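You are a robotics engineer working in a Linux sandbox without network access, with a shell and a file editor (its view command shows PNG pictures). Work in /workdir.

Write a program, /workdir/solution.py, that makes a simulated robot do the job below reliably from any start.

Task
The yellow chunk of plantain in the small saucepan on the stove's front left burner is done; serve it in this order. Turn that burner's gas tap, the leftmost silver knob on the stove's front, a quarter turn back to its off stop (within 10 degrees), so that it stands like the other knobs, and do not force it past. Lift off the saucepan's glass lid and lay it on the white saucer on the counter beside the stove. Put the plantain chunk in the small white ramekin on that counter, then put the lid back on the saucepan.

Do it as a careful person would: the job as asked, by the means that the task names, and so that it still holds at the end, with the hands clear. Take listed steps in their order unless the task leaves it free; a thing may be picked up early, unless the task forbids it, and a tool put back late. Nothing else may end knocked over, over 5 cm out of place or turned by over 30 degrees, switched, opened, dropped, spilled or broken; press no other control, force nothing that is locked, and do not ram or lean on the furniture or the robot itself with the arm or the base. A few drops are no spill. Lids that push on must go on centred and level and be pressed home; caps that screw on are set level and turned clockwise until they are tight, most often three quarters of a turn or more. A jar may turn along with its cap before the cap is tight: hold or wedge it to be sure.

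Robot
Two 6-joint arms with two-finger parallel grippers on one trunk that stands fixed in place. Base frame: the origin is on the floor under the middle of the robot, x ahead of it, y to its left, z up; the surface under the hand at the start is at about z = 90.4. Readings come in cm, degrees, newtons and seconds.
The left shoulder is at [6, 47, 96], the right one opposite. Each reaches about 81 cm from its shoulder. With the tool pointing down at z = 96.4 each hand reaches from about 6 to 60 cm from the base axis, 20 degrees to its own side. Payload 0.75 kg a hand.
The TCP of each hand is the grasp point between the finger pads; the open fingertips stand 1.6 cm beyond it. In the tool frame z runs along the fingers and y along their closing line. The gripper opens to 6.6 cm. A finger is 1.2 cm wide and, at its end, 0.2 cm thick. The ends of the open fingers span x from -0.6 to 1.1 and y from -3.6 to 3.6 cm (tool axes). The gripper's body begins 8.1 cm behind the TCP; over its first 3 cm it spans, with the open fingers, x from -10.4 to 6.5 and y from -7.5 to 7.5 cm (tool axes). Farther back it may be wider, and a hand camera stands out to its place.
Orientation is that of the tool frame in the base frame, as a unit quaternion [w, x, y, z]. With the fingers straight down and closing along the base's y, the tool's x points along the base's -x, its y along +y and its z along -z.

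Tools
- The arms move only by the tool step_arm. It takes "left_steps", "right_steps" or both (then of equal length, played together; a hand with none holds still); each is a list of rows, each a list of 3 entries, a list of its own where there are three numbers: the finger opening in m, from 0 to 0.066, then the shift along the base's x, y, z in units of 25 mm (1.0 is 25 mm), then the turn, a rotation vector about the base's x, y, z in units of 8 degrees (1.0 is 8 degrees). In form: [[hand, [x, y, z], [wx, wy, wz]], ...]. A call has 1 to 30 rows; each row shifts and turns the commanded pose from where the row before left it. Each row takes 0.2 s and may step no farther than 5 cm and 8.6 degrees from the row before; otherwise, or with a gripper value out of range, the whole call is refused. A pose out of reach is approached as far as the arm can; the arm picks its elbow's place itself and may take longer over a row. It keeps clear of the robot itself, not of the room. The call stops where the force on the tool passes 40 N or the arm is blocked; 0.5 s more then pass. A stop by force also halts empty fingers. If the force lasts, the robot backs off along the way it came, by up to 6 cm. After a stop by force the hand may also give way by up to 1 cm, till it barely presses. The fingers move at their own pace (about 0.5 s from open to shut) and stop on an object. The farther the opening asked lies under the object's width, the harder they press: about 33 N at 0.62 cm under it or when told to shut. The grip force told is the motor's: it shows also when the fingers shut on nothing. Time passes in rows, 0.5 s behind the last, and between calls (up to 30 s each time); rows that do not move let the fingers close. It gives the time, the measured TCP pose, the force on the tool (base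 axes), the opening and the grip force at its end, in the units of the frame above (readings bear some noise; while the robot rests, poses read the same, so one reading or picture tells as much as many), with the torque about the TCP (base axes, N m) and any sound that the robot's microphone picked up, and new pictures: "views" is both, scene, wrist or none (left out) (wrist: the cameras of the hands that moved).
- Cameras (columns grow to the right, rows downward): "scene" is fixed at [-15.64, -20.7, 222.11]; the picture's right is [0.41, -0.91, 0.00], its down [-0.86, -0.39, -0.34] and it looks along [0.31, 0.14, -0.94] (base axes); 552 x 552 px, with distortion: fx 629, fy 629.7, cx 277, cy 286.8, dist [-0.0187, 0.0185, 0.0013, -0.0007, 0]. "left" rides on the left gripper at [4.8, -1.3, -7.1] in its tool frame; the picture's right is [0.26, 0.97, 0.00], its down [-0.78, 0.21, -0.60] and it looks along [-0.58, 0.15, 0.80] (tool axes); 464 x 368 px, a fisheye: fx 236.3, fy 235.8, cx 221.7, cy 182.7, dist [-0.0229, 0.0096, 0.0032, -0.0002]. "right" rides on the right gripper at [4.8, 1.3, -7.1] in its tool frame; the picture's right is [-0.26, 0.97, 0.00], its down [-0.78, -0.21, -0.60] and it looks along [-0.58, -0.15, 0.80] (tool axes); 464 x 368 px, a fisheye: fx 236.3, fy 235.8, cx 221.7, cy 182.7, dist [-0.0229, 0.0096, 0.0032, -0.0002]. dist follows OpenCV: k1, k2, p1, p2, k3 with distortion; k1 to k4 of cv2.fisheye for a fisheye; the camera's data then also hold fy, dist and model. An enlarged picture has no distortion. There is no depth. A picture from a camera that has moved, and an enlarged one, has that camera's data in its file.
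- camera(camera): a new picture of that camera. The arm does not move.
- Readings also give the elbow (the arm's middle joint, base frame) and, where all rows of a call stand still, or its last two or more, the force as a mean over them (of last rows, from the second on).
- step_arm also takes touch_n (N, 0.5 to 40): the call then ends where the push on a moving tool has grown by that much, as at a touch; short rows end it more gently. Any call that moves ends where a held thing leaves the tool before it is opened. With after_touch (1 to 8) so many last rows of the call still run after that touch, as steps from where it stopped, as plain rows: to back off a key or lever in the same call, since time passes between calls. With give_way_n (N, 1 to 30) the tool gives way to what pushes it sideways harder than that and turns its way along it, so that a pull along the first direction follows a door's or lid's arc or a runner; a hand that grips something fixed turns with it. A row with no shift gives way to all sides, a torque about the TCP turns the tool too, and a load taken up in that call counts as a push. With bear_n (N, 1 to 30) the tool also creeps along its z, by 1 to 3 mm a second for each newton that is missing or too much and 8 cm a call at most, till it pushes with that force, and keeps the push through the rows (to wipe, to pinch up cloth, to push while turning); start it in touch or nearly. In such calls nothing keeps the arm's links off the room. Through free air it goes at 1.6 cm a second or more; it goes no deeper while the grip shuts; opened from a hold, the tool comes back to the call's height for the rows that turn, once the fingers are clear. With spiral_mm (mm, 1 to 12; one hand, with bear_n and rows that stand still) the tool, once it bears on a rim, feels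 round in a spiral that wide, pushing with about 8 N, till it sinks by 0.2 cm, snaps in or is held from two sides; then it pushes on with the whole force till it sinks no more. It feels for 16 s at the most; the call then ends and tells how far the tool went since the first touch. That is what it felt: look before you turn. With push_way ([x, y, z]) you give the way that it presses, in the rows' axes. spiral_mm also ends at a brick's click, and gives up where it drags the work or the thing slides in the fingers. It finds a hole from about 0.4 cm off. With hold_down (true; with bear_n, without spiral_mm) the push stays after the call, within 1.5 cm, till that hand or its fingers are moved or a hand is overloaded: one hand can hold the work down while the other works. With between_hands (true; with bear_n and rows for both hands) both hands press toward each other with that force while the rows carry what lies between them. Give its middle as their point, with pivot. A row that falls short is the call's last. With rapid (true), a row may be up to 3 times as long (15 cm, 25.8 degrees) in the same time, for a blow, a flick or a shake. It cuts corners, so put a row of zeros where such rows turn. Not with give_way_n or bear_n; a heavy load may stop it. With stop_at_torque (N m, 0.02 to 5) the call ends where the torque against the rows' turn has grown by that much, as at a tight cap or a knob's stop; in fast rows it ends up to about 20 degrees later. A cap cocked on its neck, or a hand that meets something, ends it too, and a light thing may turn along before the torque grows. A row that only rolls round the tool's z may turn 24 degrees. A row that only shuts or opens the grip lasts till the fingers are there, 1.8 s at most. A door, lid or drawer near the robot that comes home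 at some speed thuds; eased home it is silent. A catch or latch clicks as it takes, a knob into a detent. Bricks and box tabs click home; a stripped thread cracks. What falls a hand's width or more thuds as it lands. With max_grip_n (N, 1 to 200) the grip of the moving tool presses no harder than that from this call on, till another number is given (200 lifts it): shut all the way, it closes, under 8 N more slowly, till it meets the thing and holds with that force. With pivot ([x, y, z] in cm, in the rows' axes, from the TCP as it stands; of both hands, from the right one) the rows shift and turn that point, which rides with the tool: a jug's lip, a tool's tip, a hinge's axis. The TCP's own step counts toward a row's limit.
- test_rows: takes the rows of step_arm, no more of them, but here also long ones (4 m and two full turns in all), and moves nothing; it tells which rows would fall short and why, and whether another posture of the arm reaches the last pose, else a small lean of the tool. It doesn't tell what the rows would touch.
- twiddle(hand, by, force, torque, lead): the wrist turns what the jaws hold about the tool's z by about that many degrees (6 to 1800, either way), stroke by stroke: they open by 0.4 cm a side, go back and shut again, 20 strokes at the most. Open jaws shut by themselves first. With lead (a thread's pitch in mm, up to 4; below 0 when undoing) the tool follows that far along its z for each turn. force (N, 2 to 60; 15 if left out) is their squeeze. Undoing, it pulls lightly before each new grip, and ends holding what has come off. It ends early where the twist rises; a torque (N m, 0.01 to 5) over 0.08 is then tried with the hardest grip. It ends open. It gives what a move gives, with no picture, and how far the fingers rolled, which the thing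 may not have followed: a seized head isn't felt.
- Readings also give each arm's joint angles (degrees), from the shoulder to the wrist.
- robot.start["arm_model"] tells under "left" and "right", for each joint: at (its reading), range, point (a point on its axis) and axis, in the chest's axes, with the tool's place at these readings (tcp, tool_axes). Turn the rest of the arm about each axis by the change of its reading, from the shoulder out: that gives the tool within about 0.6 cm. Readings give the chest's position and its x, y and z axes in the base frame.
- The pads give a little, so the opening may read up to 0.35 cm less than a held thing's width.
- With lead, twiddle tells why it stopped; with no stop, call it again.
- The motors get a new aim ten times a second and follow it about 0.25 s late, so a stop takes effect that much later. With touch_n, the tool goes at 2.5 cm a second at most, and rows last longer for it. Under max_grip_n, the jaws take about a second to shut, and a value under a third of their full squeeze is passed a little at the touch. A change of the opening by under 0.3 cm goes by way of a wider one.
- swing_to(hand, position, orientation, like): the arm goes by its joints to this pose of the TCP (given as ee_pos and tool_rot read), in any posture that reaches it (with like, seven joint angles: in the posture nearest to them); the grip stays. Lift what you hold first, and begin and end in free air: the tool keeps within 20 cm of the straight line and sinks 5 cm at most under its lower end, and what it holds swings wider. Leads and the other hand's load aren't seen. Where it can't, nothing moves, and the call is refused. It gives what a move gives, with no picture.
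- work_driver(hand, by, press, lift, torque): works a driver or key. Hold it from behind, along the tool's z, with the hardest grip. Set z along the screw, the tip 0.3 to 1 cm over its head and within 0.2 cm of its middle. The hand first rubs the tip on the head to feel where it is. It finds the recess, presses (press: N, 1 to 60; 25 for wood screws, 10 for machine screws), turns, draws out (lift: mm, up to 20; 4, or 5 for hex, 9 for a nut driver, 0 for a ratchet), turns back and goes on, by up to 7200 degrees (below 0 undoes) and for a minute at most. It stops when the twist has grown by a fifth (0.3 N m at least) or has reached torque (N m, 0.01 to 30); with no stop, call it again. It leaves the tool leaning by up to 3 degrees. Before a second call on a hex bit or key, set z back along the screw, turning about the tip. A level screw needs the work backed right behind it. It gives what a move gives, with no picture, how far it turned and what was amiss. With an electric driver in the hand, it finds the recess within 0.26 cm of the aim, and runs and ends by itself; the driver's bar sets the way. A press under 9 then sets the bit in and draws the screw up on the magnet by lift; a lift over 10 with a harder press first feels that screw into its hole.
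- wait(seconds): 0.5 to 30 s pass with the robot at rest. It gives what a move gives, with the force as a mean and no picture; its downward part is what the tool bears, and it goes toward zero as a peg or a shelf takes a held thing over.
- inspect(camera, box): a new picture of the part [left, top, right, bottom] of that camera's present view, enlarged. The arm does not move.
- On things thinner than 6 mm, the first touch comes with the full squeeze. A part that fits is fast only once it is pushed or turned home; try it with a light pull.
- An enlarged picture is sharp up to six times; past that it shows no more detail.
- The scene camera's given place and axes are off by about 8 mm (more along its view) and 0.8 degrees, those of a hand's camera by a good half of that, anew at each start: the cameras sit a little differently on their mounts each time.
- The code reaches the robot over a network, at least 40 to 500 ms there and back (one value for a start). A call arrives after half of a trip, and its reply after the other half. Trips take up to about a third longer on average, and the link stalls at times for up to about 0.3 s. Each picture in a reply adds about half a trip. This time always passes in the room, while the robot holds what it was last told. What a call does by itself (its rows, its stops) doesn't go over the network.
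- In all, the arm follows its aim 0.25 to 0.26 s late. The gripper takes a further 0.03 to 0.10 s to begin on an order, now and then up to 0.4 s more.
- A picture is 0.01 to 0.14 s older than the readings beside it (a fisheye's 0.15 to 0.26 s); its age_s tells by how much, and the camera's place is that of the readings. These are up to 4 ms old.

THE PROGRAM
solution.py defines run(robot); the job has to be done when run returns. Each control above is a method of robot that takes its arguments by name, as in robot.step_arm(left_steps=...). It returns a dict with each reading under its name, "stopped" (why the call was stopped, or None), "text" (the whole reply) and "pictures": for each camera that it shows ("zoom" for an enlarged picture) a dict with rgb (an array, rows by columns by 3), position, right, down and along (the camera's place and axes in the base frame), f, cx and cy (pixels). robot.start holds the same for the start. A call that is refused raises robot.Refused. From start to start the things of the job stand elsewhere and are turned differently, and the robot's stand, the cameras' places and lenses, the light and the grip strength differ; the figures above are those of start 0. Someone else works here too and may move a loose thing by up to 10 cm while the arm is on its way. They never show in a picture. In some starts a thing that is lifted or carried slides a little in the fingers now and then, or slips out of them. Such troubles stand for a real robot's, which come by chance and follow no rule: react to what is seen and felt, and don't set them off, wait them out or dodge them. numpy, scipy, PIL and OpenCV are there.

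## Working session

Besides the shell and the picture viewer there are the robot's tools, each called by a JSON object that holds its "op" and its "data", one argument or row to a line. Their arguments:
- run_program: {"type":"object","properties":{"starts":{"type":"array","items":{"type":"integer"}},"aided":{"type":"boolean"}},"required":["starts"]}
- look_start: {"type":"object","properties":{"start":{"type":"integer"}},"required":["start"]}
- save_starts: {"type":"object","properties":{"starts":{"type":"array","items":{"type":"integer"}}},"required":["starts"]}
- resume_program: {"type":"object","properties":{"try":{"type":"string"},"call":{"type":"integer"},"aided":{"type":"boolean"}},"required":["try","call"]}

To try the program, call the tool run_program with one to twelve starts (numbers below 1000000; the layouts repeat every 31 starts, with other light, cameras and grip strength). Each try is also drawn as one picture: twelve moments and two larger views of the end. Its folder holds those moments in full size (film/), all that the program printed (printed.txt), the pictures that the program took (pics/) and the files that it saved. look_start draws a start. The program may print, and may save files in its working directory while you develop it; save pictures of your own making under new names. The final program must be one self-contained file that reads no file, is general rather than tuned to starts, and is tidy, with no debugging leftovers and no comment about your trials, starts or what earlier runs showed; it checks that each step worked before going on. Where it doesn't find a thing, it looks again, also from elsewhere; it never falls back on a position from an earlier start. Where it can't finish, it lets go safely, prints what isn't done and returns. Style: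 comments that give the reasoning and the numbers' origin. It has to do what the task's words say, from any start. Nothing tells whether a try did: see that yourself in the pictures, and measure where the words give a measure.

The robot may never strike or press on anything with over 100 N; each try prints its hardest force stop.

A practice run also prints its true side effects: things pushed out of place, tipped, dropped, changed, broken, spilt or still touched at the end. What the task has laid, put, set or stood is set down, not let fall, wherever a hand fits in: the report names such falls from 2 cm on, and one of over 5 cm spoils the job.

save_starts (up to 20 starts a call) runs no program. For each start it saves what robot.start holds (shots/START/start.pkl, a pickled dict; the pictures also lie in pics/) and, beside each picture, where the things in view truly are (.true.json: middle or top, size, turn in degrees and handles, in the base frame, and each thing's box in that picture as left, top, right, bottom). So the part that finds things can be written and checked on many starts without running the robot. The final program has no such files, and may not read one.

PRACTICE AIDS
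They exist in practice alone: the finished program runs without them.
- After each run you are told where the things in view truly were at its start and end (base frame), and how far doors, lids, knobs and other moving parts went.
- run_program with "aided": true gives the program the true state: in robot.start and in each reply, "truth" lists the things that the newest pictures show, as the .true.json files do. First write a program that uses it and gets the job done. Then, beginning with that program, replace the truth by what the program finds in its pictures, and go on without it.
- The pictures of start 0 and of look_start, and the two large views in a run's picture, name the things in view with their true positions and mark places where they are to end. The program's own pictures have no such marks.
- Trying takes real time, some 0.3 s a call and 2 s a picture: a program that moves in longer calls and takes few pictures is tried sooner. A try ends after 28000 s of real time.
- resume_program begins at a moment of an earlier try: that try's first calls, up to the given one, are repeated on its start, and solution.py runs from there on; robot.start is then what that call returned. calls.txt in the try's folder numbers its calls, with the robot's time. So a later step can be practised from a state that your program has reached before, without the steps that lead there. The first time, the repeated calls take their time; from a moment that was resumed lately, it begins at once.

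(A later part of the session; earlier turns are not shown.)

```bash
cd /workdir && ls -la . src dev runs | head -100 && wc -l src/*.py
```

```text
.:
total 88
drwxr-xr-x  9 agent agent  4096 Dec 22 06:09 .
drwxr-xr-x 22 root  root   4096 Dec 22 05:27 ..
drwxr-xr-x  2 agent agent  4096 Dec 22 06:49 __pycache__
drwxr-xr-x  2 agent agent  4096 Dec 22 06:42 dev
drwxr-xr-x  2 agent agent  4096 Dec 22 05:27 pics
drwxr-xr-x 20 agent agent  4096 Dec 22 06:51 runs
drwxr-xr-x 42 agent agent  4096 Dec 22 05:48 shots
-rw-r--r--  1 agent agent 45579 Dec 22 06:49 solution.py
drwxr-xr-x  2 agent agent  4096 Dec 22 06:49 src
drwxr-xr-x  3 agent agent  4096 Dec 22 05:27 start0

dev:
total 98004
drwxr-xr-x 2 agent agent     4096 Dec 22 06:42 .
drwxr-xr-x 9 agent agent     4096 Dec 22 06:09 ..
-rw-r--r-- 1 agent agent  2129596 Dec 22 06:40 a.png
-rw-r--r-- 1 agent agent  2321452 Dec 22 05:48 b.png
-rwxr-xr-x 1 agent agent      418 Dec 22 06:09 build.sh
-rw-r--r-- 1 agent agent     3875 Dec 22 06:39 cal_lid.py
-rw-r--r-- 1 agent agent     5147 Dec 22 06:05 core.py
-rw-r--r-- 1 agent agent      589 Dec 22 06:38 draw.py
-rw-r--r-- 1 agent agent     2523 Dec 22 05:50 exp_head.py
-rw-r--r-- 1 agent agent     2517 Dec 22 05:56 finger0.py
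-rw-r--r-- 1 agent agent     2983 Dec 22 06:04 finger1.py
-rw-r--r-- 1 agent agent     2167 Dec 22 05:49 geo.py
-rw-r--r-- 1 agent agent     2951 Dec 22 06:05 knob1.py
-rw-r--r-- 1 agent agent 95761995 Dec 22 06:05 knobobs.pkl
-rw-r--r-- 1 agent agent     1374 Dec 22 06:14 lg.py
-rw-r--r-- 1 agent agent    44366 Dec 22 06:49 prog.py
-rw-r--r-- 1 agent agent     1390 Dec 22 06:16 rec.py
-rw-r--r-- 1 agent agent      770 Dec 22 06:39 rv.py
-rw-r--r-- 1 agent agent      662 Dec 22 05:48 sheet.py
-rw-r--r-- 1 agent agent      421 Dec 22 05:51 showlog.py
-rw-r--r-- 1 agent agent      471 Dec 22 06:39 t1.py
-rw-r--r-- 1 agent agent      482 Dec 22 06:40 t2.py
-rw-r--r-- 1 agent agent      607 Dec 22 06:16 t_scene.py
-rw-r--r-- 1 agent agent     1245 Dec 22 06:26 t_wrist.py
-rw-r--r-- 1 agent agent     3936 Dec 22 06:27 x_probe.py
-rw-r--r-- 1 agent agent      895 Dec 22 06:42 x_probe2.py

runs:
total 80
drwxr-xr-x 20 agent agent 4096 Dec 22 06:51 .
drwxr-xr-x  9 agent agent 4096 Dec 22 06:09 ..
drwxr-xr-x  4 agent agent 4096 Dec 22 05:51 003_start0
drwxr-xr-x  4 agent agent 4096 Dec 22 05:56 004_start12
drwxr-xr-x  4 agent agent 4096 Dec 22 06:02 005_start26
drwxr-xr-x  4 agent agent 4096 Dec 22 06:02 005_start4
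drwxr-xr-x  4 agent agent 4096 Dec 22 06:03 005_start9
drwxr-xr-x  4 agent agent 4096 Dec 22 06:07 006_start21
drwxr-xr-x  4 agent agent 4096 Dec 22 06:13 007_start0
drwxr-xr-x  4 agent agent 4096 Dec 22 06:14 007_start12
drwxr-xr-x  4 agent agent 4096 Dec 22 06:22 008_start12
drwxr-xr-x  4 agent agent 4096 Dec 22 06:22 008_start22
drwxr-xr-x  4 agent agent 4096 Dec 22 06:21 008_start4
drwxr-xr-x  4 agent agent 4096 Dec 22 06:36 009_start0
drwxr-xr-x  4 agent agent 4096 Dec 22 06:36 009_start10
drwxr-xr-x  4 agent agent 4096 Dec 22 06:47 010_start0
drwxr-xr-x  4 agent agent 4096 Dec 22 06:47 010_start1
drwxr-xr-x  4 agent agent 4096 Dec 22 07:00 011_start0
drwxr-xr-x  4 agent agent 4096 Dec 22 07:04 011_start22
drwxr-xr-x  4 agent agent 4096 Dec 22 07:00 011_start9

src:
total 68
drwxr-xr-x 2 agent agent  4096 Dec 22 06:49 .
drwxr-xr-x 9 agent agent  4096 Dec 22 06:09 ..
-rw-r--r-- 1 agent agent  8854 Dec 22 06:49 10_base.py
-rw-r--r-- 1 agent agent  6451 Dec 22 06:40 15_shapes.py
-rw-r--r-- 1 agent agent  6607 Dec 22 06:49 20_arm.py
-rw-r--r-- 1 agent agent  8525 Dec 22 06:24 30_tap.py
-rw-r--r-- 1 agent agent 13555 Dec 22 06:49 40_cook.py
-rw-r--r-- 1 agent agent   197 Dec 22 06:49 90_run.py
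  208 src/10_base.py
  122 src/15_shapes.py
  139 src/20_arm.py
  179 src/30_tap.py
  279 src/40_cook.py
    7 src/90_run.py
  934 total
```

```bash
cd /workdir && cat src/10_base.py src/15_shapes.py
```

```text
import copy
import itertools
from collections import namedtuple

import cv2
import numpy as np
from scipy.ndimage import map_coordinates
from scipy.optimize import least_squares
from scipy.spatial.transform import Rotation

AHEAD, LEFT, UP = np.eye(3)
FINGERS_DOWN = np.diag([-1.0, 1.0, -1.0])

# Robot: from its description and from arm_model.
OPEN = 6.6            # widest opening
TIP = np.array([0.3, 0.0, 1.6])   # middle of the fingertips' end, tool frame
HAND_LENGTH = 20.0    # wrist joint to TCP


class Failed(Exception):
    """A step could not be finished."""


# ---------------------------------------------------------------- geometry

def rot(vector):
    """Rotation matrix of a rotation vector in degrees."""
    return Rotation.from_rotvec(np.asarray(vector, float), degrees=True).as_matrix()


def rotvec(matrix):
    return Rotation.from_matrix(matrix).as_rotvec(degrees=True)


def from_quat(q):
    return Rotation.from_quat([q[1], q[2], q[3], q[0]]).as_matrix()


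def norm(vector):
    return float(np.linalg.norm(vector))


def unit(vectors):
    return vectors / (np.linalg.norm(vectors, axis=-1, keepdims=True) + 1e-12)


def at_height(point, z):
    return np.array([point[0], point[1], z], float)


def apart(a, b):
    """Distance of two points as seen from above."""
    return norm(np.subtract(a[:2], b[:2]))


def slanted(tilt, heading=0.0):
    """Tool axes that lean `tilt` degrees forward of straight down, fingers closing level."""
    return rot(heading * UP) @ rot(-tilt * LEFT) @ FINGERS_DOWN


# ---------------------------------------------------------------- pictures

class View:
    """A picture with its camera model; maps between base-frame points and pixels."""

    def __init__(self, picture):
        self.rgb = picture["rgb"]
        self.size = np.array(self.rgb.shape[1::-1])
        self.focal = np.array([picture["f"], picture.get("fy", picture["f"])])
        self.centre = np.array([picture["cx"], picture["cy"]])
        self.fisheye = picture.get("model") == "fisheye"
        k = np.asarray(picture.get("dist", np.zeros(4)), float)
        # The scene lens's tangential terms shift a pixel by under 0.5 px and are left out.
        self.poly = [k[3], k[2], k[1], k[0], 1] if self.fisheye else [k[1], k[0], 1]
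        self.pos = np.array(picture["position"], float)
        u, _, v = np.linalg.svd(np.array([picture["right"], picture["down"], picture["along"]]).T)
        self.axes = u @ v
        self.tcp = None
        self.free = np.ones(self.rgb.shape[:2], np.uint8)   # 0 where the robot itself is in the picture
        self.channels = {}
        self.smooth = cv2.GaussianBlur(self.rgb.astype(np.float32), (0, 0), 0.8)
        self.grey = self.smooth.mean(2)
        self.log = np.log(self.grey + 12)   # 12 grey levels keep the grain of black parts down

    def turned(self, turn):
        """This view if the hand were turned about its TCP by the rotation vector `turn`."""
        view, matrix = copy.copy(self), rot(turn)
        view.pos, view.axes = self.tcp + matrix @ (self.pos - self.tcp), matrix @ self.axes
        return view

    def project(self, points):
        c = (np.asarray(points, float) - self.pos) @ self.axes
        side = np.hypot(c[..., 0], c[..., 1]) + 1e-9
        t = np.arctan2(side, c[..., 2]) if self.fisheye else side / np.maximum(c[..., 2], 1e-3)
        radius = t * np.polyval(self.poly, np.minimum(t * t, 2.0))
        return self.centre + self.focal * c[..., :2] * (radius / side)[..., None]

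    def ray(self, pixels):
        xy = (np.asarray(pixels, float) - self.centre) / self.focal
        t = radius = np.linalg.norm(xy, axis=-1) + 1e-9
        for _ in range(6):
            t = radius / np.polyval(self.poly, t * t)
        angle = t if self.fisheye else np.arctan(t)
        c = np.concatenate([xy * (np.sin(angle) / radius)[..., None], np.cos(angle)[..., None]], -1)
        return c @ self.axes.T

    def on_level(self, pixels, z):
        """Where the pixels' rays meet the level plane at height z."""
        rays = self.ray(pixels)
        return self.pos + rays * ((z - self.pos[2]) / np.minimum(rays[..., 2:], -1e-3))

    def scale(self, point):
        """Pixels per cm at a point."""
        return self.focal[0] / norm(point - self.pos)

    def shows(self, pixels):
        """Which pixels lie in the picture and are not covered."""
        column, row = np.moveaxis(np.clip(pixels, 0, self.size - 1).astype(int), -1, 0)
        return np.all((pixels >= 3) & (pixels < self.size - 4), axis=-1) & (self.free[row, column] > 0)

    def cover(self, points):
        """Mark what a convex body hides."""
        hull = cv2.convexHull(np.clip(self.project(points), -2000, 2000).astype(np.int32))
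        cv2.fillConvexPoly(self.free, hull, 0)
        cv2.polylines(self.free, [hull], True, 0, 7)


def sample(image, pixels):
    return map_coordinates(image, [pixels[..., 1], pixels[..., 0]], order=1, mode="nearest")


def outline_pixels(view, points, tangents):
    """Pixels of an outline's points, and the outline's normals in the picture."""
    pixels = view.project(points)
    t = unit(view.project(points + 0.01 * tangents) - pixels)
    return pixels, np.stack([t[..., 1], -t[..., 0]], -1)


def nearest_edges(view, image, pixels, normals, reach, least, signed=True):
    """The steepest rise of `image` within `reach` pixels along each normal, to a part of a pixel."""
    steps = np.arange(-reach, reach + 0.01, 0.25)
    slope = np.gradient(sample(image, pixels[:, None] + steps[:, None] * normals[:, None]), 0.25, axis=1)
    slope = np.maximum(slope, 0) if signed else np.abs(slope)
    best, rows, near = slope.argmax(1), np.arange(len(pixels)), np.arange(-4, 5)
    weight = slope[rows[:, None], np.clip(best[:, None] + near, 0, len(steps) - 1)]
    offset = steps[best] + 0.25 * (weight @ near) / (weight.sum(1) + 1e-6)
    good = (slope[rows, best] > least) & (best > 0) & (best < len(steps) - 1)
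    return pixels + offset[:, None] * normals, good


def blobs(mask, least):
    """Connected patches of a mask, each as an array of (column, row)."""
    count, labels, stats, _ = cv2.connectedComponentsWithStats(mask.astype(np.uint8))
    found = []
    for i in range(1, count):
        x, y, w, h, area = stats[i]
        if area >= least:
            found.append(np.argwhere(labels[y:y + h, x:x + w] == i)[:, ::-1] + np.array([x, y], float))
    return found


def finger_outline(width):
    """The three straight edges of each finger that its camera sees, in the tool frame.

    They were triangulated from pictures of the fingers at several openings.
    """
    points, tangents = [], []
    for side in (-1, 1):
        y = width / 2
        for start, way, span, count, sense in (
                ((0.8, y + 0.17, 1.6), (0.21, 0.415, -1), (0.2, 2.6), 14, 1),
                ((0.8, y - 0.02, 1.6), (-1, 0, 0), (0.15, 0.85), 8, -1),
                ((-0.2, y - 0.02, 1.6), (-0.345, 0.093, -1), (0.2, 4.5), 14, -1)):
            start, way = np.array([start, way]) * [1, side, 1]
            points.append(start + np.linspace(*span, count)[:, None] * way)
            tangents.append(np.tile(way * sense * side, (count, 1)))
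    return np.concatenate(points), np.concatenate(tangents)


def finger_body(width, side):
    """Corners of one finger in the tool frame, from its tip to 7 cm behind it."""
    back = np.linspace(0, 7, 8)[:, None]
    corners = [(0.8, -0.02, 1.6) + back * (0.1, 0.093, -1), (-0.2, -0.02, 1.6) + back * (-0.345, 0.093, -1),
               (0.8, 0.17, 1.6) + back * (0.21, 0.415, -1), (-0.2, 0.17, 1.6) + back * (-0.345, 0.415, -1)]
    return (np.concatenate(corners) + [0, width / 2, 0]) * [1, side, 1]


def fit_mount(view, width):
    """How far a hand camera (view in the tool frame) sits off its given place, and the share of edges that fit."""
    points, tangents = finger_outline(width)
    grid = np.arange(-2.2, 2.21, 0.12)   # over four times the stated error of the mount
    shifts = np.stack(np.meshgrid(grid, grid, grid[::2]), -1).reshape(-1, 3) @ view.axes.T
    _, normals = outline_pixels(view, points, tangents)
    pixels, step = view.project(points - shifts[:, None]), 4 * normals
    contrast = sample(view.log, pixels + step) - sample(view.log, pixels - step)
    shift = shifts[np.clip(contrast, -0.3, 0.6).mean(1).argmax()]
    for reach in (6, 4, 3):
        pixels, normals = outline_pixels(view, points - shift, tangents)
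        edges, good = nearest_edges(view, view.grey, pixels, normals, reach, 2.0)
        good &= view.shows(pixels)
        if good.sum() < 20:
            return shift, 0.0
        fit = least_squares(lambda s: ((view.project(points - s) - edges) * normals).sum(1)[good],
                            shift, loss="soft_l1", f_scale=0.5)
        shift = fit.x
    return shift, np.sum(np.abs(fit.fun) < 1.5) / len(points)


# ---------------------------------------------------------------- round things

def lathe(*profile):
    """Points of a round body from (radius, height) pairs."""
    angles = np.linspace(0, 2 * np.pi, 48, endpoint=False)
    return np.concatenate([np.c_[r * np.cos(angles), r * np.sin(angles), np.full(48, z)] for r, z in profile])


def leaning(up):
    """The least rotation that takes straight up to `up`."""
    axis = np.cross(UP, up)
    return rot(np.degrees(np.arctan2(norm(axis), up[2])) * unit(axis))


# A convex piece of a thing: its points, how many of its outline to use, the picture
# channel it shows in, and whether it is lighter (1) or darker (-1) than what is round it (0: either).
Part = namedtuple("Part", "points count channel polarity")
# A thing as it was found: the middle of its underside, its own up, and how well its outline shows.
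Sighting = namedtuple("Sighting", "pos up score")

# Sizes were measured on enlarged pictures from the side and from above.
LID_HEAD = lathe((1.47, 5.5), (1.86, 5.33), (2.06, 4.9), (1.99, 4.54), (1.67, 4.19), (0.95, 3.63))
LID_STEM = lathe((1.03, 4.0), (1.03, 2.3))
SHAPES = {
    "lid": (Part(LID_HEAD, 40, "grey", -1),
            Part(LID_STEM, 24, "grey", -1),
            Part(lathe((6.93, 0.93)), 48, "grey", 0),
            Part(lathe((5.93, 1.09)), 48, "grey", 0)),
    "saucepan": (Part(lathe((6.8, 0.75)), 64, "grey", 0),),
    "saucer": (Part(lathe((7.0, 1.7)), 64, "white", 1),),
    "ramekin": (Part(lathe((4.85, 4.85)), 64, "white", 1),),
    "plantain": (Part(lathe((1.6, 3.4), (1.8, 3.0), (1.8, 0.4), (1.6, 0.0)), 40, "yellow", 1),),
}


def channel(view, name):
    """A picture in which a kind of thing stands out; logarithms make it the same in any light."""
    if name not in view.channels:
        r, g, b = np.moveaxis(np.log(view.smooth + 12), 2, 0)
        view.channels[name] = {"grey": view.log, "white": 2 * b - r, "yellow": 2 * (g - b)}[name]
    return view.channels[name]


def silhouette(view, points, count):
    """Evenly spaced points round a convex body as the view sees it, with normals that point into it."""
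    pixels = view.project(points)
    hull = cv2.convexHull(pixels.astype(np.float32), returnPoints=False).ravel()
    hull = np.r_[hull, hull[0]]
    length = np.r_[0, np.cumsum(np.linalg.norm(np.diff(pixels[hull], axis=0), axis=1))]
    at = (np.arange(count) + 0.5) / count * length[-1]
    outline = np.stack([np.interp(at, length, column) for column in points[hull].T], 1)
    around = view.project(outline)
    along = unit(np.roll(around, -1, 0) - np.roll(around, 1, 0))
    normals = np.stack([along[:, 1], -along[:, 0]], 1)
    return outline, normals * np.sign(((around.mean(0) - around) * normals).sum())


def outlines(view, shape, pos, turn):
    """Each part with its silhouette, less what the shape's black parts hide or run into."""
    black = [(part, cv2.convexHull(view.project(pos + part.points @ turn.T).astype(np.float32)))
             for part in shape if part.polarity < 0]
    for part in shape:
        outline, normals = silhouette(view, pos + part.points @ turn.T, part.count)
        free = [all(other is part or cv2.pointPolygonTest(hull, tuple(pixel), True) < -2 for other, hull in black)
                for pixel in view.project(outline)]
        yield part, outline[free], normals[free]


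def contrast(view, shape, pos, up, shifts, blur):
    """How well the shape's outline shows (up to 1) at each of the shifted places, to within `blur` cm."""
    gap = max(1.5, blur * view.scale(pos))
    total, counted = np.zeros(len(shifts)), np.zeros(len(shifts))
    for part, outline, normals in outlines(view, shape, pos, leaning(up)):
        pixels, image = view.project(outline + shifts[:, None]), channel(view, part.channel)
        rise = sample(image, pixels + gap * normals) - sample(image, pixels - gap * normals)
        rise = np.clip(rise * part.polarity if part.polarity else np.abs(rise) - 0.04, -0.2, 0.2) / 0.2
        seen = view.shows(pixels)
        total += (rise * seen).sum(1)
        counted += 0.3 * len(outline) + 0.7 * seen.sum(1)   # what is hidden counts a little against a place
    return total / counted


def refine(view, shape, pos, up, prior, doubts):
    """Fit place and lean of a shape to the edges next to its outline."""
    x = np.r_[pos, rotvec(leaning(up))[:2]]
    for reach in (0.5, 0.3, 0.2, 0.15):   # cm
        turn, terms = rot([x[3], x[4], 0]), []
        for part, outline, normals in outlines(view, shape, x[:3], turn):
            pixels = view.project(outline)
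            edges, good = nearest_edges(view, channel(view, part.channel), pixels, normals * (part.polarity or 1),
                                        max(2.0, reach * view.scale(x[:3])), 0.015, part.polarity != 0)
            terms.append(np.c_[(outline - x[:3]) @ turn, edges, normals][good & view.shows(pixels)])
        terms = np.concatenate(terms)
        tolerance = max(0.8, 0.06 * view.scale(x[:3]))   # pixels; the models are good to 0.06 cm

        def misfit(y):
            pixels = view.project(y[:3] + terms[:, :3] @ rot([y[3], y[4], 0]).T)
            return np.r_[((pixels - terms[:, 3:5]) * terms[:, 5:]).sum(1) / tolerance, (y - prior) / doubts]

        x = least_squares(misfit, x, loss="cauchy", max_nfev=15).x
    return x[:3], rot([x[3], x[4], 0]) @ UP


def spot(view, name, guess, radius, height_doubt=1.0, lean_doubt=3.0, up=UP):
    """The best match of a thing within `radius` of `guess`: a coarse search, then a fit of its five best places."""
    shape, step = SHAPES[name], max(0.2, radius / 60)
    grid = np.arange(-radius, radius + 1e-6, step)
    heights = np.arange(-round(height_doubt / 0.5), round(height_doubt / 0.5) + 1) * 0.5
    shifts = np.stack(np.meshgrid(grid, grid, heights), -1).reshape(-1, 3)
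    shifts = shifts[np.hypot(shifts[:, 0], shifts[:, 1]) <= radius + 1e-6]
    scores = contrast(view, shape, guess, up, shifts, step)
    prior = np.r_[guess, rotvec(leaning(up))[:2]]
    doubts = np.array([radius, radius, height_doubt, lean_doubt, lean_doubt])
    found = []
    for _ in range(5):
        shift = shifts[scores.argmax()]
        scores[np.linalg.norm(shifts - shift, axis=1) < 0.65] = -1
        pos, its_up = refine(view, shape, guess + shift, up, prior, doubts)
        found.append(Sighting(pos, its_up, contrast(view, shape, pos, its_up, np.zeros((1, 3)), 0.1)[0]))
    return max(found, key=lambda sighting: sighting.score)
```

```bash
cd /workdir && cat src/20_arm.py src/30_tap.py
```

```text
# ---------------------------------------------------------------- arm

class Arm:
    """One arm with its camera.

    Places are kept in this arm's own readings, so its errors of place cancel out.
    `skew` turns the tool's read axes into its true ones. It is learnt from the pictures
    and kept in the tool frame, since most of it is a roll of the wrist.
    """

    def __init__(self, robot, side):
        self.robot, self.side, self.reading = robot, side, robot.start
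        self.shoulder = np.array(robot.start["chest position"]) + robot.start["arm_model"][side]["point"][1]
        self.home = self.pos
        self.opening = OPEN
        self.skew = np.eye(3)
        view = View(robot.start["pictures"][side])
        self.mount_pos = self.read_axes.T @ (view.pos - self.pos)
        self.mount_axes = self.read_axes.T @ view.axes
        self.calibrated = False

    @property
    def pos(self):
        return np.array(self.reading[self.side + "_ee_pos"])

    @property
    def read_axes(self):
        return from_quat(self.reading[self.side + "_tool_rot"])

    @property
    def axes(self):
        return self.read_axes @ self.skew

    @property
    def width(self):
        return self.reading[self.side + "_grip_width"]

    def facing(self, point, tilt):
        """Tool axes that lean by `tilt` in the upright plane through the shoulder and `point`."""
        x, y, _ = point - self.shoulder
        return slanted(tilt, np.degrees(np.arctan2(y, x)))

    def in_reach(self, pos, axes):
        """`pos`, drawn level toward the shoulder as far as the wrist's reach asks.

        Upper arm and forearm make 60.6 cm, but near full stretch the joints' friction reads
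        as almost the 40 N that stop a move. So the last of it is used only with a flat hand.
        """
        tilt = np.degrees(np.arccos(-axes[2, 2]))
        reach = np.interp(tilt, (20, 45), (56.5, 59.0))
        wrist = pos - HAND_LENGTH * axes[:, 2] - self.shoulder
        excess = norm(wrist[:2]) - np.sqrt(max(reach ** 2 - wrist[2] ** 2, 0))
        return pos - max(excess, 0) * unit(at_height(wrist, 0))

    def tilt_for(self, *points):
        """The least tilt from 8 to 60 degrees at which the TCP reaches all the points; else infinity."""
        return next((tilt for tilt in range(8, 61)
                     if all(apart(p, self.in_reach(p, self.facing(p, tilt))) == 0 for p in points)), np.inf)

    def learn_skew(self, turn):
        """Take in that the hand is truly turned by `turn` (base axes) from where it was believed."""
        self.skew = self.read_axes.T @ rot(turn) @ self.axes

    def level_by(self, sighting):
        """Learn the skew from a thing known to be level; returns where it then is."""
        turn = leaning(sighting.up).T
        self.learn_skew(rotvec(turn))
        return self.pos + turn @ (sighting.pos - self.pos)

    def play(self, shifts, turns, **options):
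        """Play rows (cm, degrees); returns why they were stopped, or None."""
        rows = [[self.opening / 100, (np.asarray(s) / 2.5).tolist(), (np.asarray(t) / 8).tolist()]
                for s, t in zip(shifts, turns)]
        for first in range(0, len(rows), 30):
            self.reading = self.robot.step_arm(**{self.side + "_steps": rows[first:first + 30]}, **options)
            if self.reading["stopped"]:
                return self.reading["stopped"]
        return None

    def shift(self, shift, turn=(0, 0, 0), pace=2.5, **options):
        """Move by a given amount, at most `pace` cm and three times as many degrees a row, easing in and out."""
        count = max(1, int(np.ceil(max(norm(shift) / pace, norm(turn) / min(3 * pace, 7.5)))))
        share = np.ones(count) if count < 3 else np.r_[0.4, np.ones(count - 1), 0.5, 0.2]
        share = share[:, None] / share.sum()
        return self.play(share * np.asarray(shift), share * np.asarray(turn), **options)

    def go(self, pos, axes=None, pace=2.5, within=None):
        """Move through free air to a true pose; with `within` (cm), take out the lag of the soft joints."""
        axes = self.axes if axes is None else axes
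        for _ in range(4 if within else 1):
            stopped = self.shift(pos - self.pos, rotvec(axes @ self.axes.T), pace)
            if stopped:
                raise Failed(f"the {self.side} arm was stopped: {stopped}")
            if not within or (norm(pos - self.pos) < within and norm(rotvec(axes @ self.axes.T)) < 1.2):
                break

    def close_in(self, pos, axes=None, pace=0.5):
        """The last stretch, where the fingers may meet something: one move and one small correction.

        Repeated corrections would wind the soft joints up against whatever they touch.
        Returns whether the way was free.
        """
        turn = np.zeros(3) if axes is None else rotvec(axes @ self.axes.T)
        if self.shift(pos - self.pos, turn, pace):
            return False
        miss = pos - self.pos
        if norm(miss) > 0.2 and self.shift(miss * min(1.0, 0.35 / norm(miss)), pace=pace):
            return False
        return norm(pos - self.pos) < 0.8

    def grip(self, opening, **options):
        """Set the opening and wait for the fingers; returns the width they reach."""
        self.opening = float(np.clip(opening, 0, OPEN))
        self.play(np.zeros((3, 3)), np.zeros((3, 3)), **options)
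        return self.width

    def look(self):
        """A picture of the hand camera, placed by the readings, the found mount and the skew."""
        view = View(self.robot.camera(camera=self.side)["pictures"][self.side])
        view.tcp = self.pos
        view.pos, view.axes = self.pos + self.axes @ self.mount_pos, self.axes @ self.mount_axes
        view.free = cv2.circle(0 * view.free, tuple(int(c) for c in view.centre), 245, 1, -1)   # the lens's image circle
        for side in (-1, 1):
            view.cover(self.pos + finger_body(self.width, side) @ self.axes.T)
        return view

    def calibrate(self):
        """Find the camera's true place on the hand from the open fingers; needs a light background."""
        if not self.calibrated:
            box = [100, 60, 340, 300]   # holds both fingertips wherever the camera sits
            view = View(self.robot.inspect(camera=self.side, box=box)["pictures"]["zoom"])
            view.pos, view.axes = self.mount_pos, self.mount_axes
            shift, share = fit_mount(view, self.width)
            trace("mount", self.side, shift, share)
            if share > 0.6:
                self.mount_pos, self.calibrated = self.mount_pos + shift, True
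        return self.calibrated


# ---------------------------------------------------------------- gas tap

# The stove's front panel leans back 10 degrees. Columns: out of it, to the left, up along it.
PANEL = np.array([[-0.985, 0, 0.174], [0, 1, 0], [0.174, 0, 0.985]]).T
PANEL_OUT = PANEL[:, 0]
# Measured sizes of the stove, from the point where the tap's axis meets the panel (PANEL axes).
TAP_HEIGHT = 85.2                             # that point above the floor
POINTER = np.array([2.55, 0.0, 1.32])         # middle of a knob's red mark when it is off
NEXT_KNOB = np.array([0.0, -7.5, 0.0])        # the knob to its right
SPARK = np.array([0.4, 6.4, -0.17])           # middle of the black spark button
BAR_DEPTH = 1.8    # fingertips here lie between the skirt (0.8) and the bar's face (2.55)
TAP_TILT = 40      # any flatter and the hand nears the robot's own deck, 2 cm under the knobs


def red_marks(view):
    """Middle and direction of each red pointer; the counter's brown specks have more green than blue."""
    r, g, b = np.moveaxis(view.smooth, 2, 0)
    mask = (r - np.maximum(g, b) > 0.38 * (view.grey + 10)) & (np.abs(g - b) < 0.3 * (r - g))
    marks = []
    for blob in blobs(mask, 4):
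        spread, ways = np.linalg.eigh(np.cov(blob.T))
        if spread[1] > 2.5 * spread[0]:
            marks.append((blob.mean(0), ways[:, 1], len(blob)))
    return sorted(marks, key=lambda mark: -mark[2])[:10]


def dark_spots(view):
    """Middles of compact dark spots with a light surround."""
    surround = cv2.morphologyEx(view.grey, cv2.MORPH_CLOSE, np.ones((37, 37)))   # wider than the button ever looks
    return [blob.mean(0) for blob in blobs(view.grey < 0.5 * surround, 30)
            if len(blob) > 0.6 * np.prod(np.ptp(blob, axis=0) + 1) and np.linalg.cond(np.cov(blob.T)) < 3]


def tap_landmarks(pivot, angle):
    """The tap's pointer, a point just beyond it, the spark button and the next knob's pointer."""
    turn = rot([-angle, 0, 0])
    return pivot + np.array([turn @ POINTER, turn @ (POINTER + 0.1 * UP), SPARK, POINTER + NEXT_KNOB]) @ PANEL.T


def see_tap(arm, pivot=None, angle=90.0, doubt=3.0):
    """Fit the tap's place and angle, and the hand's skew, to the pointers and the spark button.

    The tap is the knob between the button and the next knob. `doubt` (cm) is how far
    `pivot` may be off; once it is small, a finger may hide one of the two neighbours.
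    Returns (pivot, angle) or None.
    """
    view = arm.look()
    marks, spots = red_marks(view), dark_spots(view)
    skew = rotvec(arm.axes @ arm.read_axes.T)
    best_cost, best = 14.0, None
    for mark, way, _ in marks:
        guess = pivot
        if pivot is None:
            guess = view.on_level(mark, TAP_HEIGHT + 0.4) - tap_landmarks(np.zeros(3), angle)[0]
        expected = view.project(tap_landmarks(guess, angle))
        leeway = 3.0 * view.scale(guess)   # under half the distance between knobs
        if norm(expected[0] - mark) > leeway * max(1.0, doubt):
            continue
        expected += mark - expected[0]
        hidden = [None] if doubt < 1 else []
        for spot, other in itertools.product([s for s in spots if norm(s - expected[2]) < leeway] + hidden,
                                             [m for m, _, _ in marks if norm(m - expected[3]) < leeway] + hidden):
            pairs = [(i, pixel) for i, pixel in ((0, mark), (2, spot), (3, other)) if pixel is not None]
            if len(pairs) < 2:
                continue

            def misfit(x):
                # Each term is divided by its expected error, in pixels, degrees or cm.
                pixels = view.turned(x[3:6]).project(tap_landmarks(x[:3], x[6]))
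                along = unit(pixels[1] - pixels[0])
                return np.r_[np.ravel([pixels[i] - pixel for i, pixel in pairs]) / 0.6,
                             np.degrees(along[0] * way[1] - along[1] * way[0]) / 2.5,
                             (x[:3] - guess) / doubt, x[2] - TAP_HEIGHT,
                             (x[3:6] + skew) / 4.0, x[3:6] / (1.0 + 2 * doubt), (x[6] - angle) / 45]

            fit = least_squares(misfit, np.r_[guess, 0, 0, 0, angle])
            cost = fit.cost + 6 * (3 - len(pairs))
            if cost < best_cost:
                best_cost, best = cost, fit.x
    trace("tap", best, best_cost, len(marks), len(spots))
    if best is None:
        return None
    arm.learn_skew(best[3:6])
    return best[:3], best[6]


def tap_pose(pivot, tips, roll=0.0, back=0.0):
    """TCP and axes that put the fingertips at `tips` (PANEL axes), all turned by `roll` about the tap's axis."""
    turn = rot(roll * PANEL_OUT)
    axes = turn @ slanted(TAP_TILT)
    return pivot + turn @ PANEL @ tips - axes @ (TIP + [0, 0, back]), axes


def find_tap(arm):
    """Look along the stove's front from above the gap before it, then from closer by."""
    for sideways in (6, 16, -4, 26):
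        arm.go(np.array([20.0, max(arm.home[1] + sideways, -38.0), 114.0]), slanted(15))
        arm.go(at_height(arm.pos, 103.0), slanted(25))
        seen = see_tap(arm)
        if seen:
            break
        arm.go(at_height(arm.pos, 114.0), slanted(15))
    else:
        raise Failed("the gas tap was not found")
    pivot, angle = seen
    for back in (8.0, 6.0, 10.0):
        arm.go(*tap_pose(pivot, [BAR_DEPTH, 0, 0], back=back))
        if arm.calibrate():
            seen = see_tap(arm, pivot, angle, 2.0)
            if seen:
                return seen
    raise Failed("the gas tap was not recognised from close by")


def reach_tap(arm, pivot, angle, tips, roll):
    """Bring the fingertips to `tips`, checking by sight on the way. Returns the pivot and whether they got there."""
    for back in (3.5, 1.8):
        arm.go(*tap_pose(pivot, tips, roll, back), pace=1.5, within=0.3)
        pivot, angle = see_tap(arm, pivot, angle, 0.5) or (pivot, angle)
    return pivot, arm.close_in(*tap_pose(pivot, tips, roll))


def tip_tap(arm, pivot, angle):
    """Press the bar's right end down with shut fingers, which turns the tap by about 60 degrees.

    A pinch on the level bar would need the hand on its side, where the deck is in the way.
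    """
    tips = rot([90 - angle, 0, 0]) @ [BAR_DEPTH, -1.4, 1.6]   # 0.7 clear of the bar, 0.7 in from its end
    arm.grip(0)
    pivot, there = reach_tap(arm, pivot, angle, tips, 0)
    if there:
        stroke = tap_pose(pivot, [BAR_DEPTH - 0.1, -1.3, -0.7])[0] - arm.pos
        arm.shift(stroke, pace=0.3)
        arm.shift(PANEL @ [0.3, -0.4, 0.3], pace=0.5)   # off the bar before drawing back
    arm.shift(-5.0 * arm.axes[:, 2], pace=1.0)
    return pivot


def twist_tap(arm, pivot, angle):
    """Pinch the bar's upper half and swing the hand about the tap's axis until the bar stands upright."""
    roll = float(np.clip(angle, 0, 35))   # farther round, the hand's side nears the deck
    arm.grip(3.4)
    tips = rot([roll - angle, 0, 0]) @ [BAR_DEPTH - 0.1, 0, 0.9]   # near the axis the narrow tips get no leverage
    pivot, there = reach_tap(arm, pivot, angle, tips, roll)
    trace("there", there, arm.pos - tap_pose(pivot, tips, roll)[0], arm.width)
    if there and 0.5 < arm.grip(0, max_grip_n=15) < 2.0:   # the bar is 0.9 thick
        # 8 degrees more are 0.2 cm at the fingertips. That takes up the play of the
        # soft joints, and leaves the stop with less than a light finger's push.
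        arm.shift(np.zeros(3), -(roll + 8) * PANEL_OUT, pace=1.0, pivot=(pivot - arm.pos).tolist())
    trace("twist", arm.width)
    arm.grip(3.0)
    arm.shift(-5.0 * arm.axes[:, 2], pace=1.0)
    return pivot


def turn_off_tap(arm):
    """Turn the tap off and see that it is; returns where its axis meets the panel."""
    pivot, angle = find_tap(arm)
    for _ in range(6):
        if angle < 5:   # half of the 10 degrees allowed; the sight is good to about 2
            break
        pivot = (tip_tap if angle > 55 else twist_tap)(arm, pivot, angle)
        expected = 35.0 if angle > 55 else 0.0
        arm.grip(OPEN)
        for back in (5.0, 8.0, 6.5):
            arm.go(*tap_pose(pivot, [BAR_DEPTH, 0, 0], back=back))
            seen = see_tap(arm, pivot, expected, 0.5)
            if seen:
                pivot, angle = seen
                break
        else:
            raise Failed("the gas tap could not be seen after turning it")
    arm.go(*tap_pose(pivot, [BAR_DEPTH, 0, 0], back=12.0))
    arm.go(at_height(arm.pos, 112.0), slanted(25))
    if angle > 9:
        raise Failed(f"the gas tap still stands at {angle:.0f} degrees")
    return pivot
```

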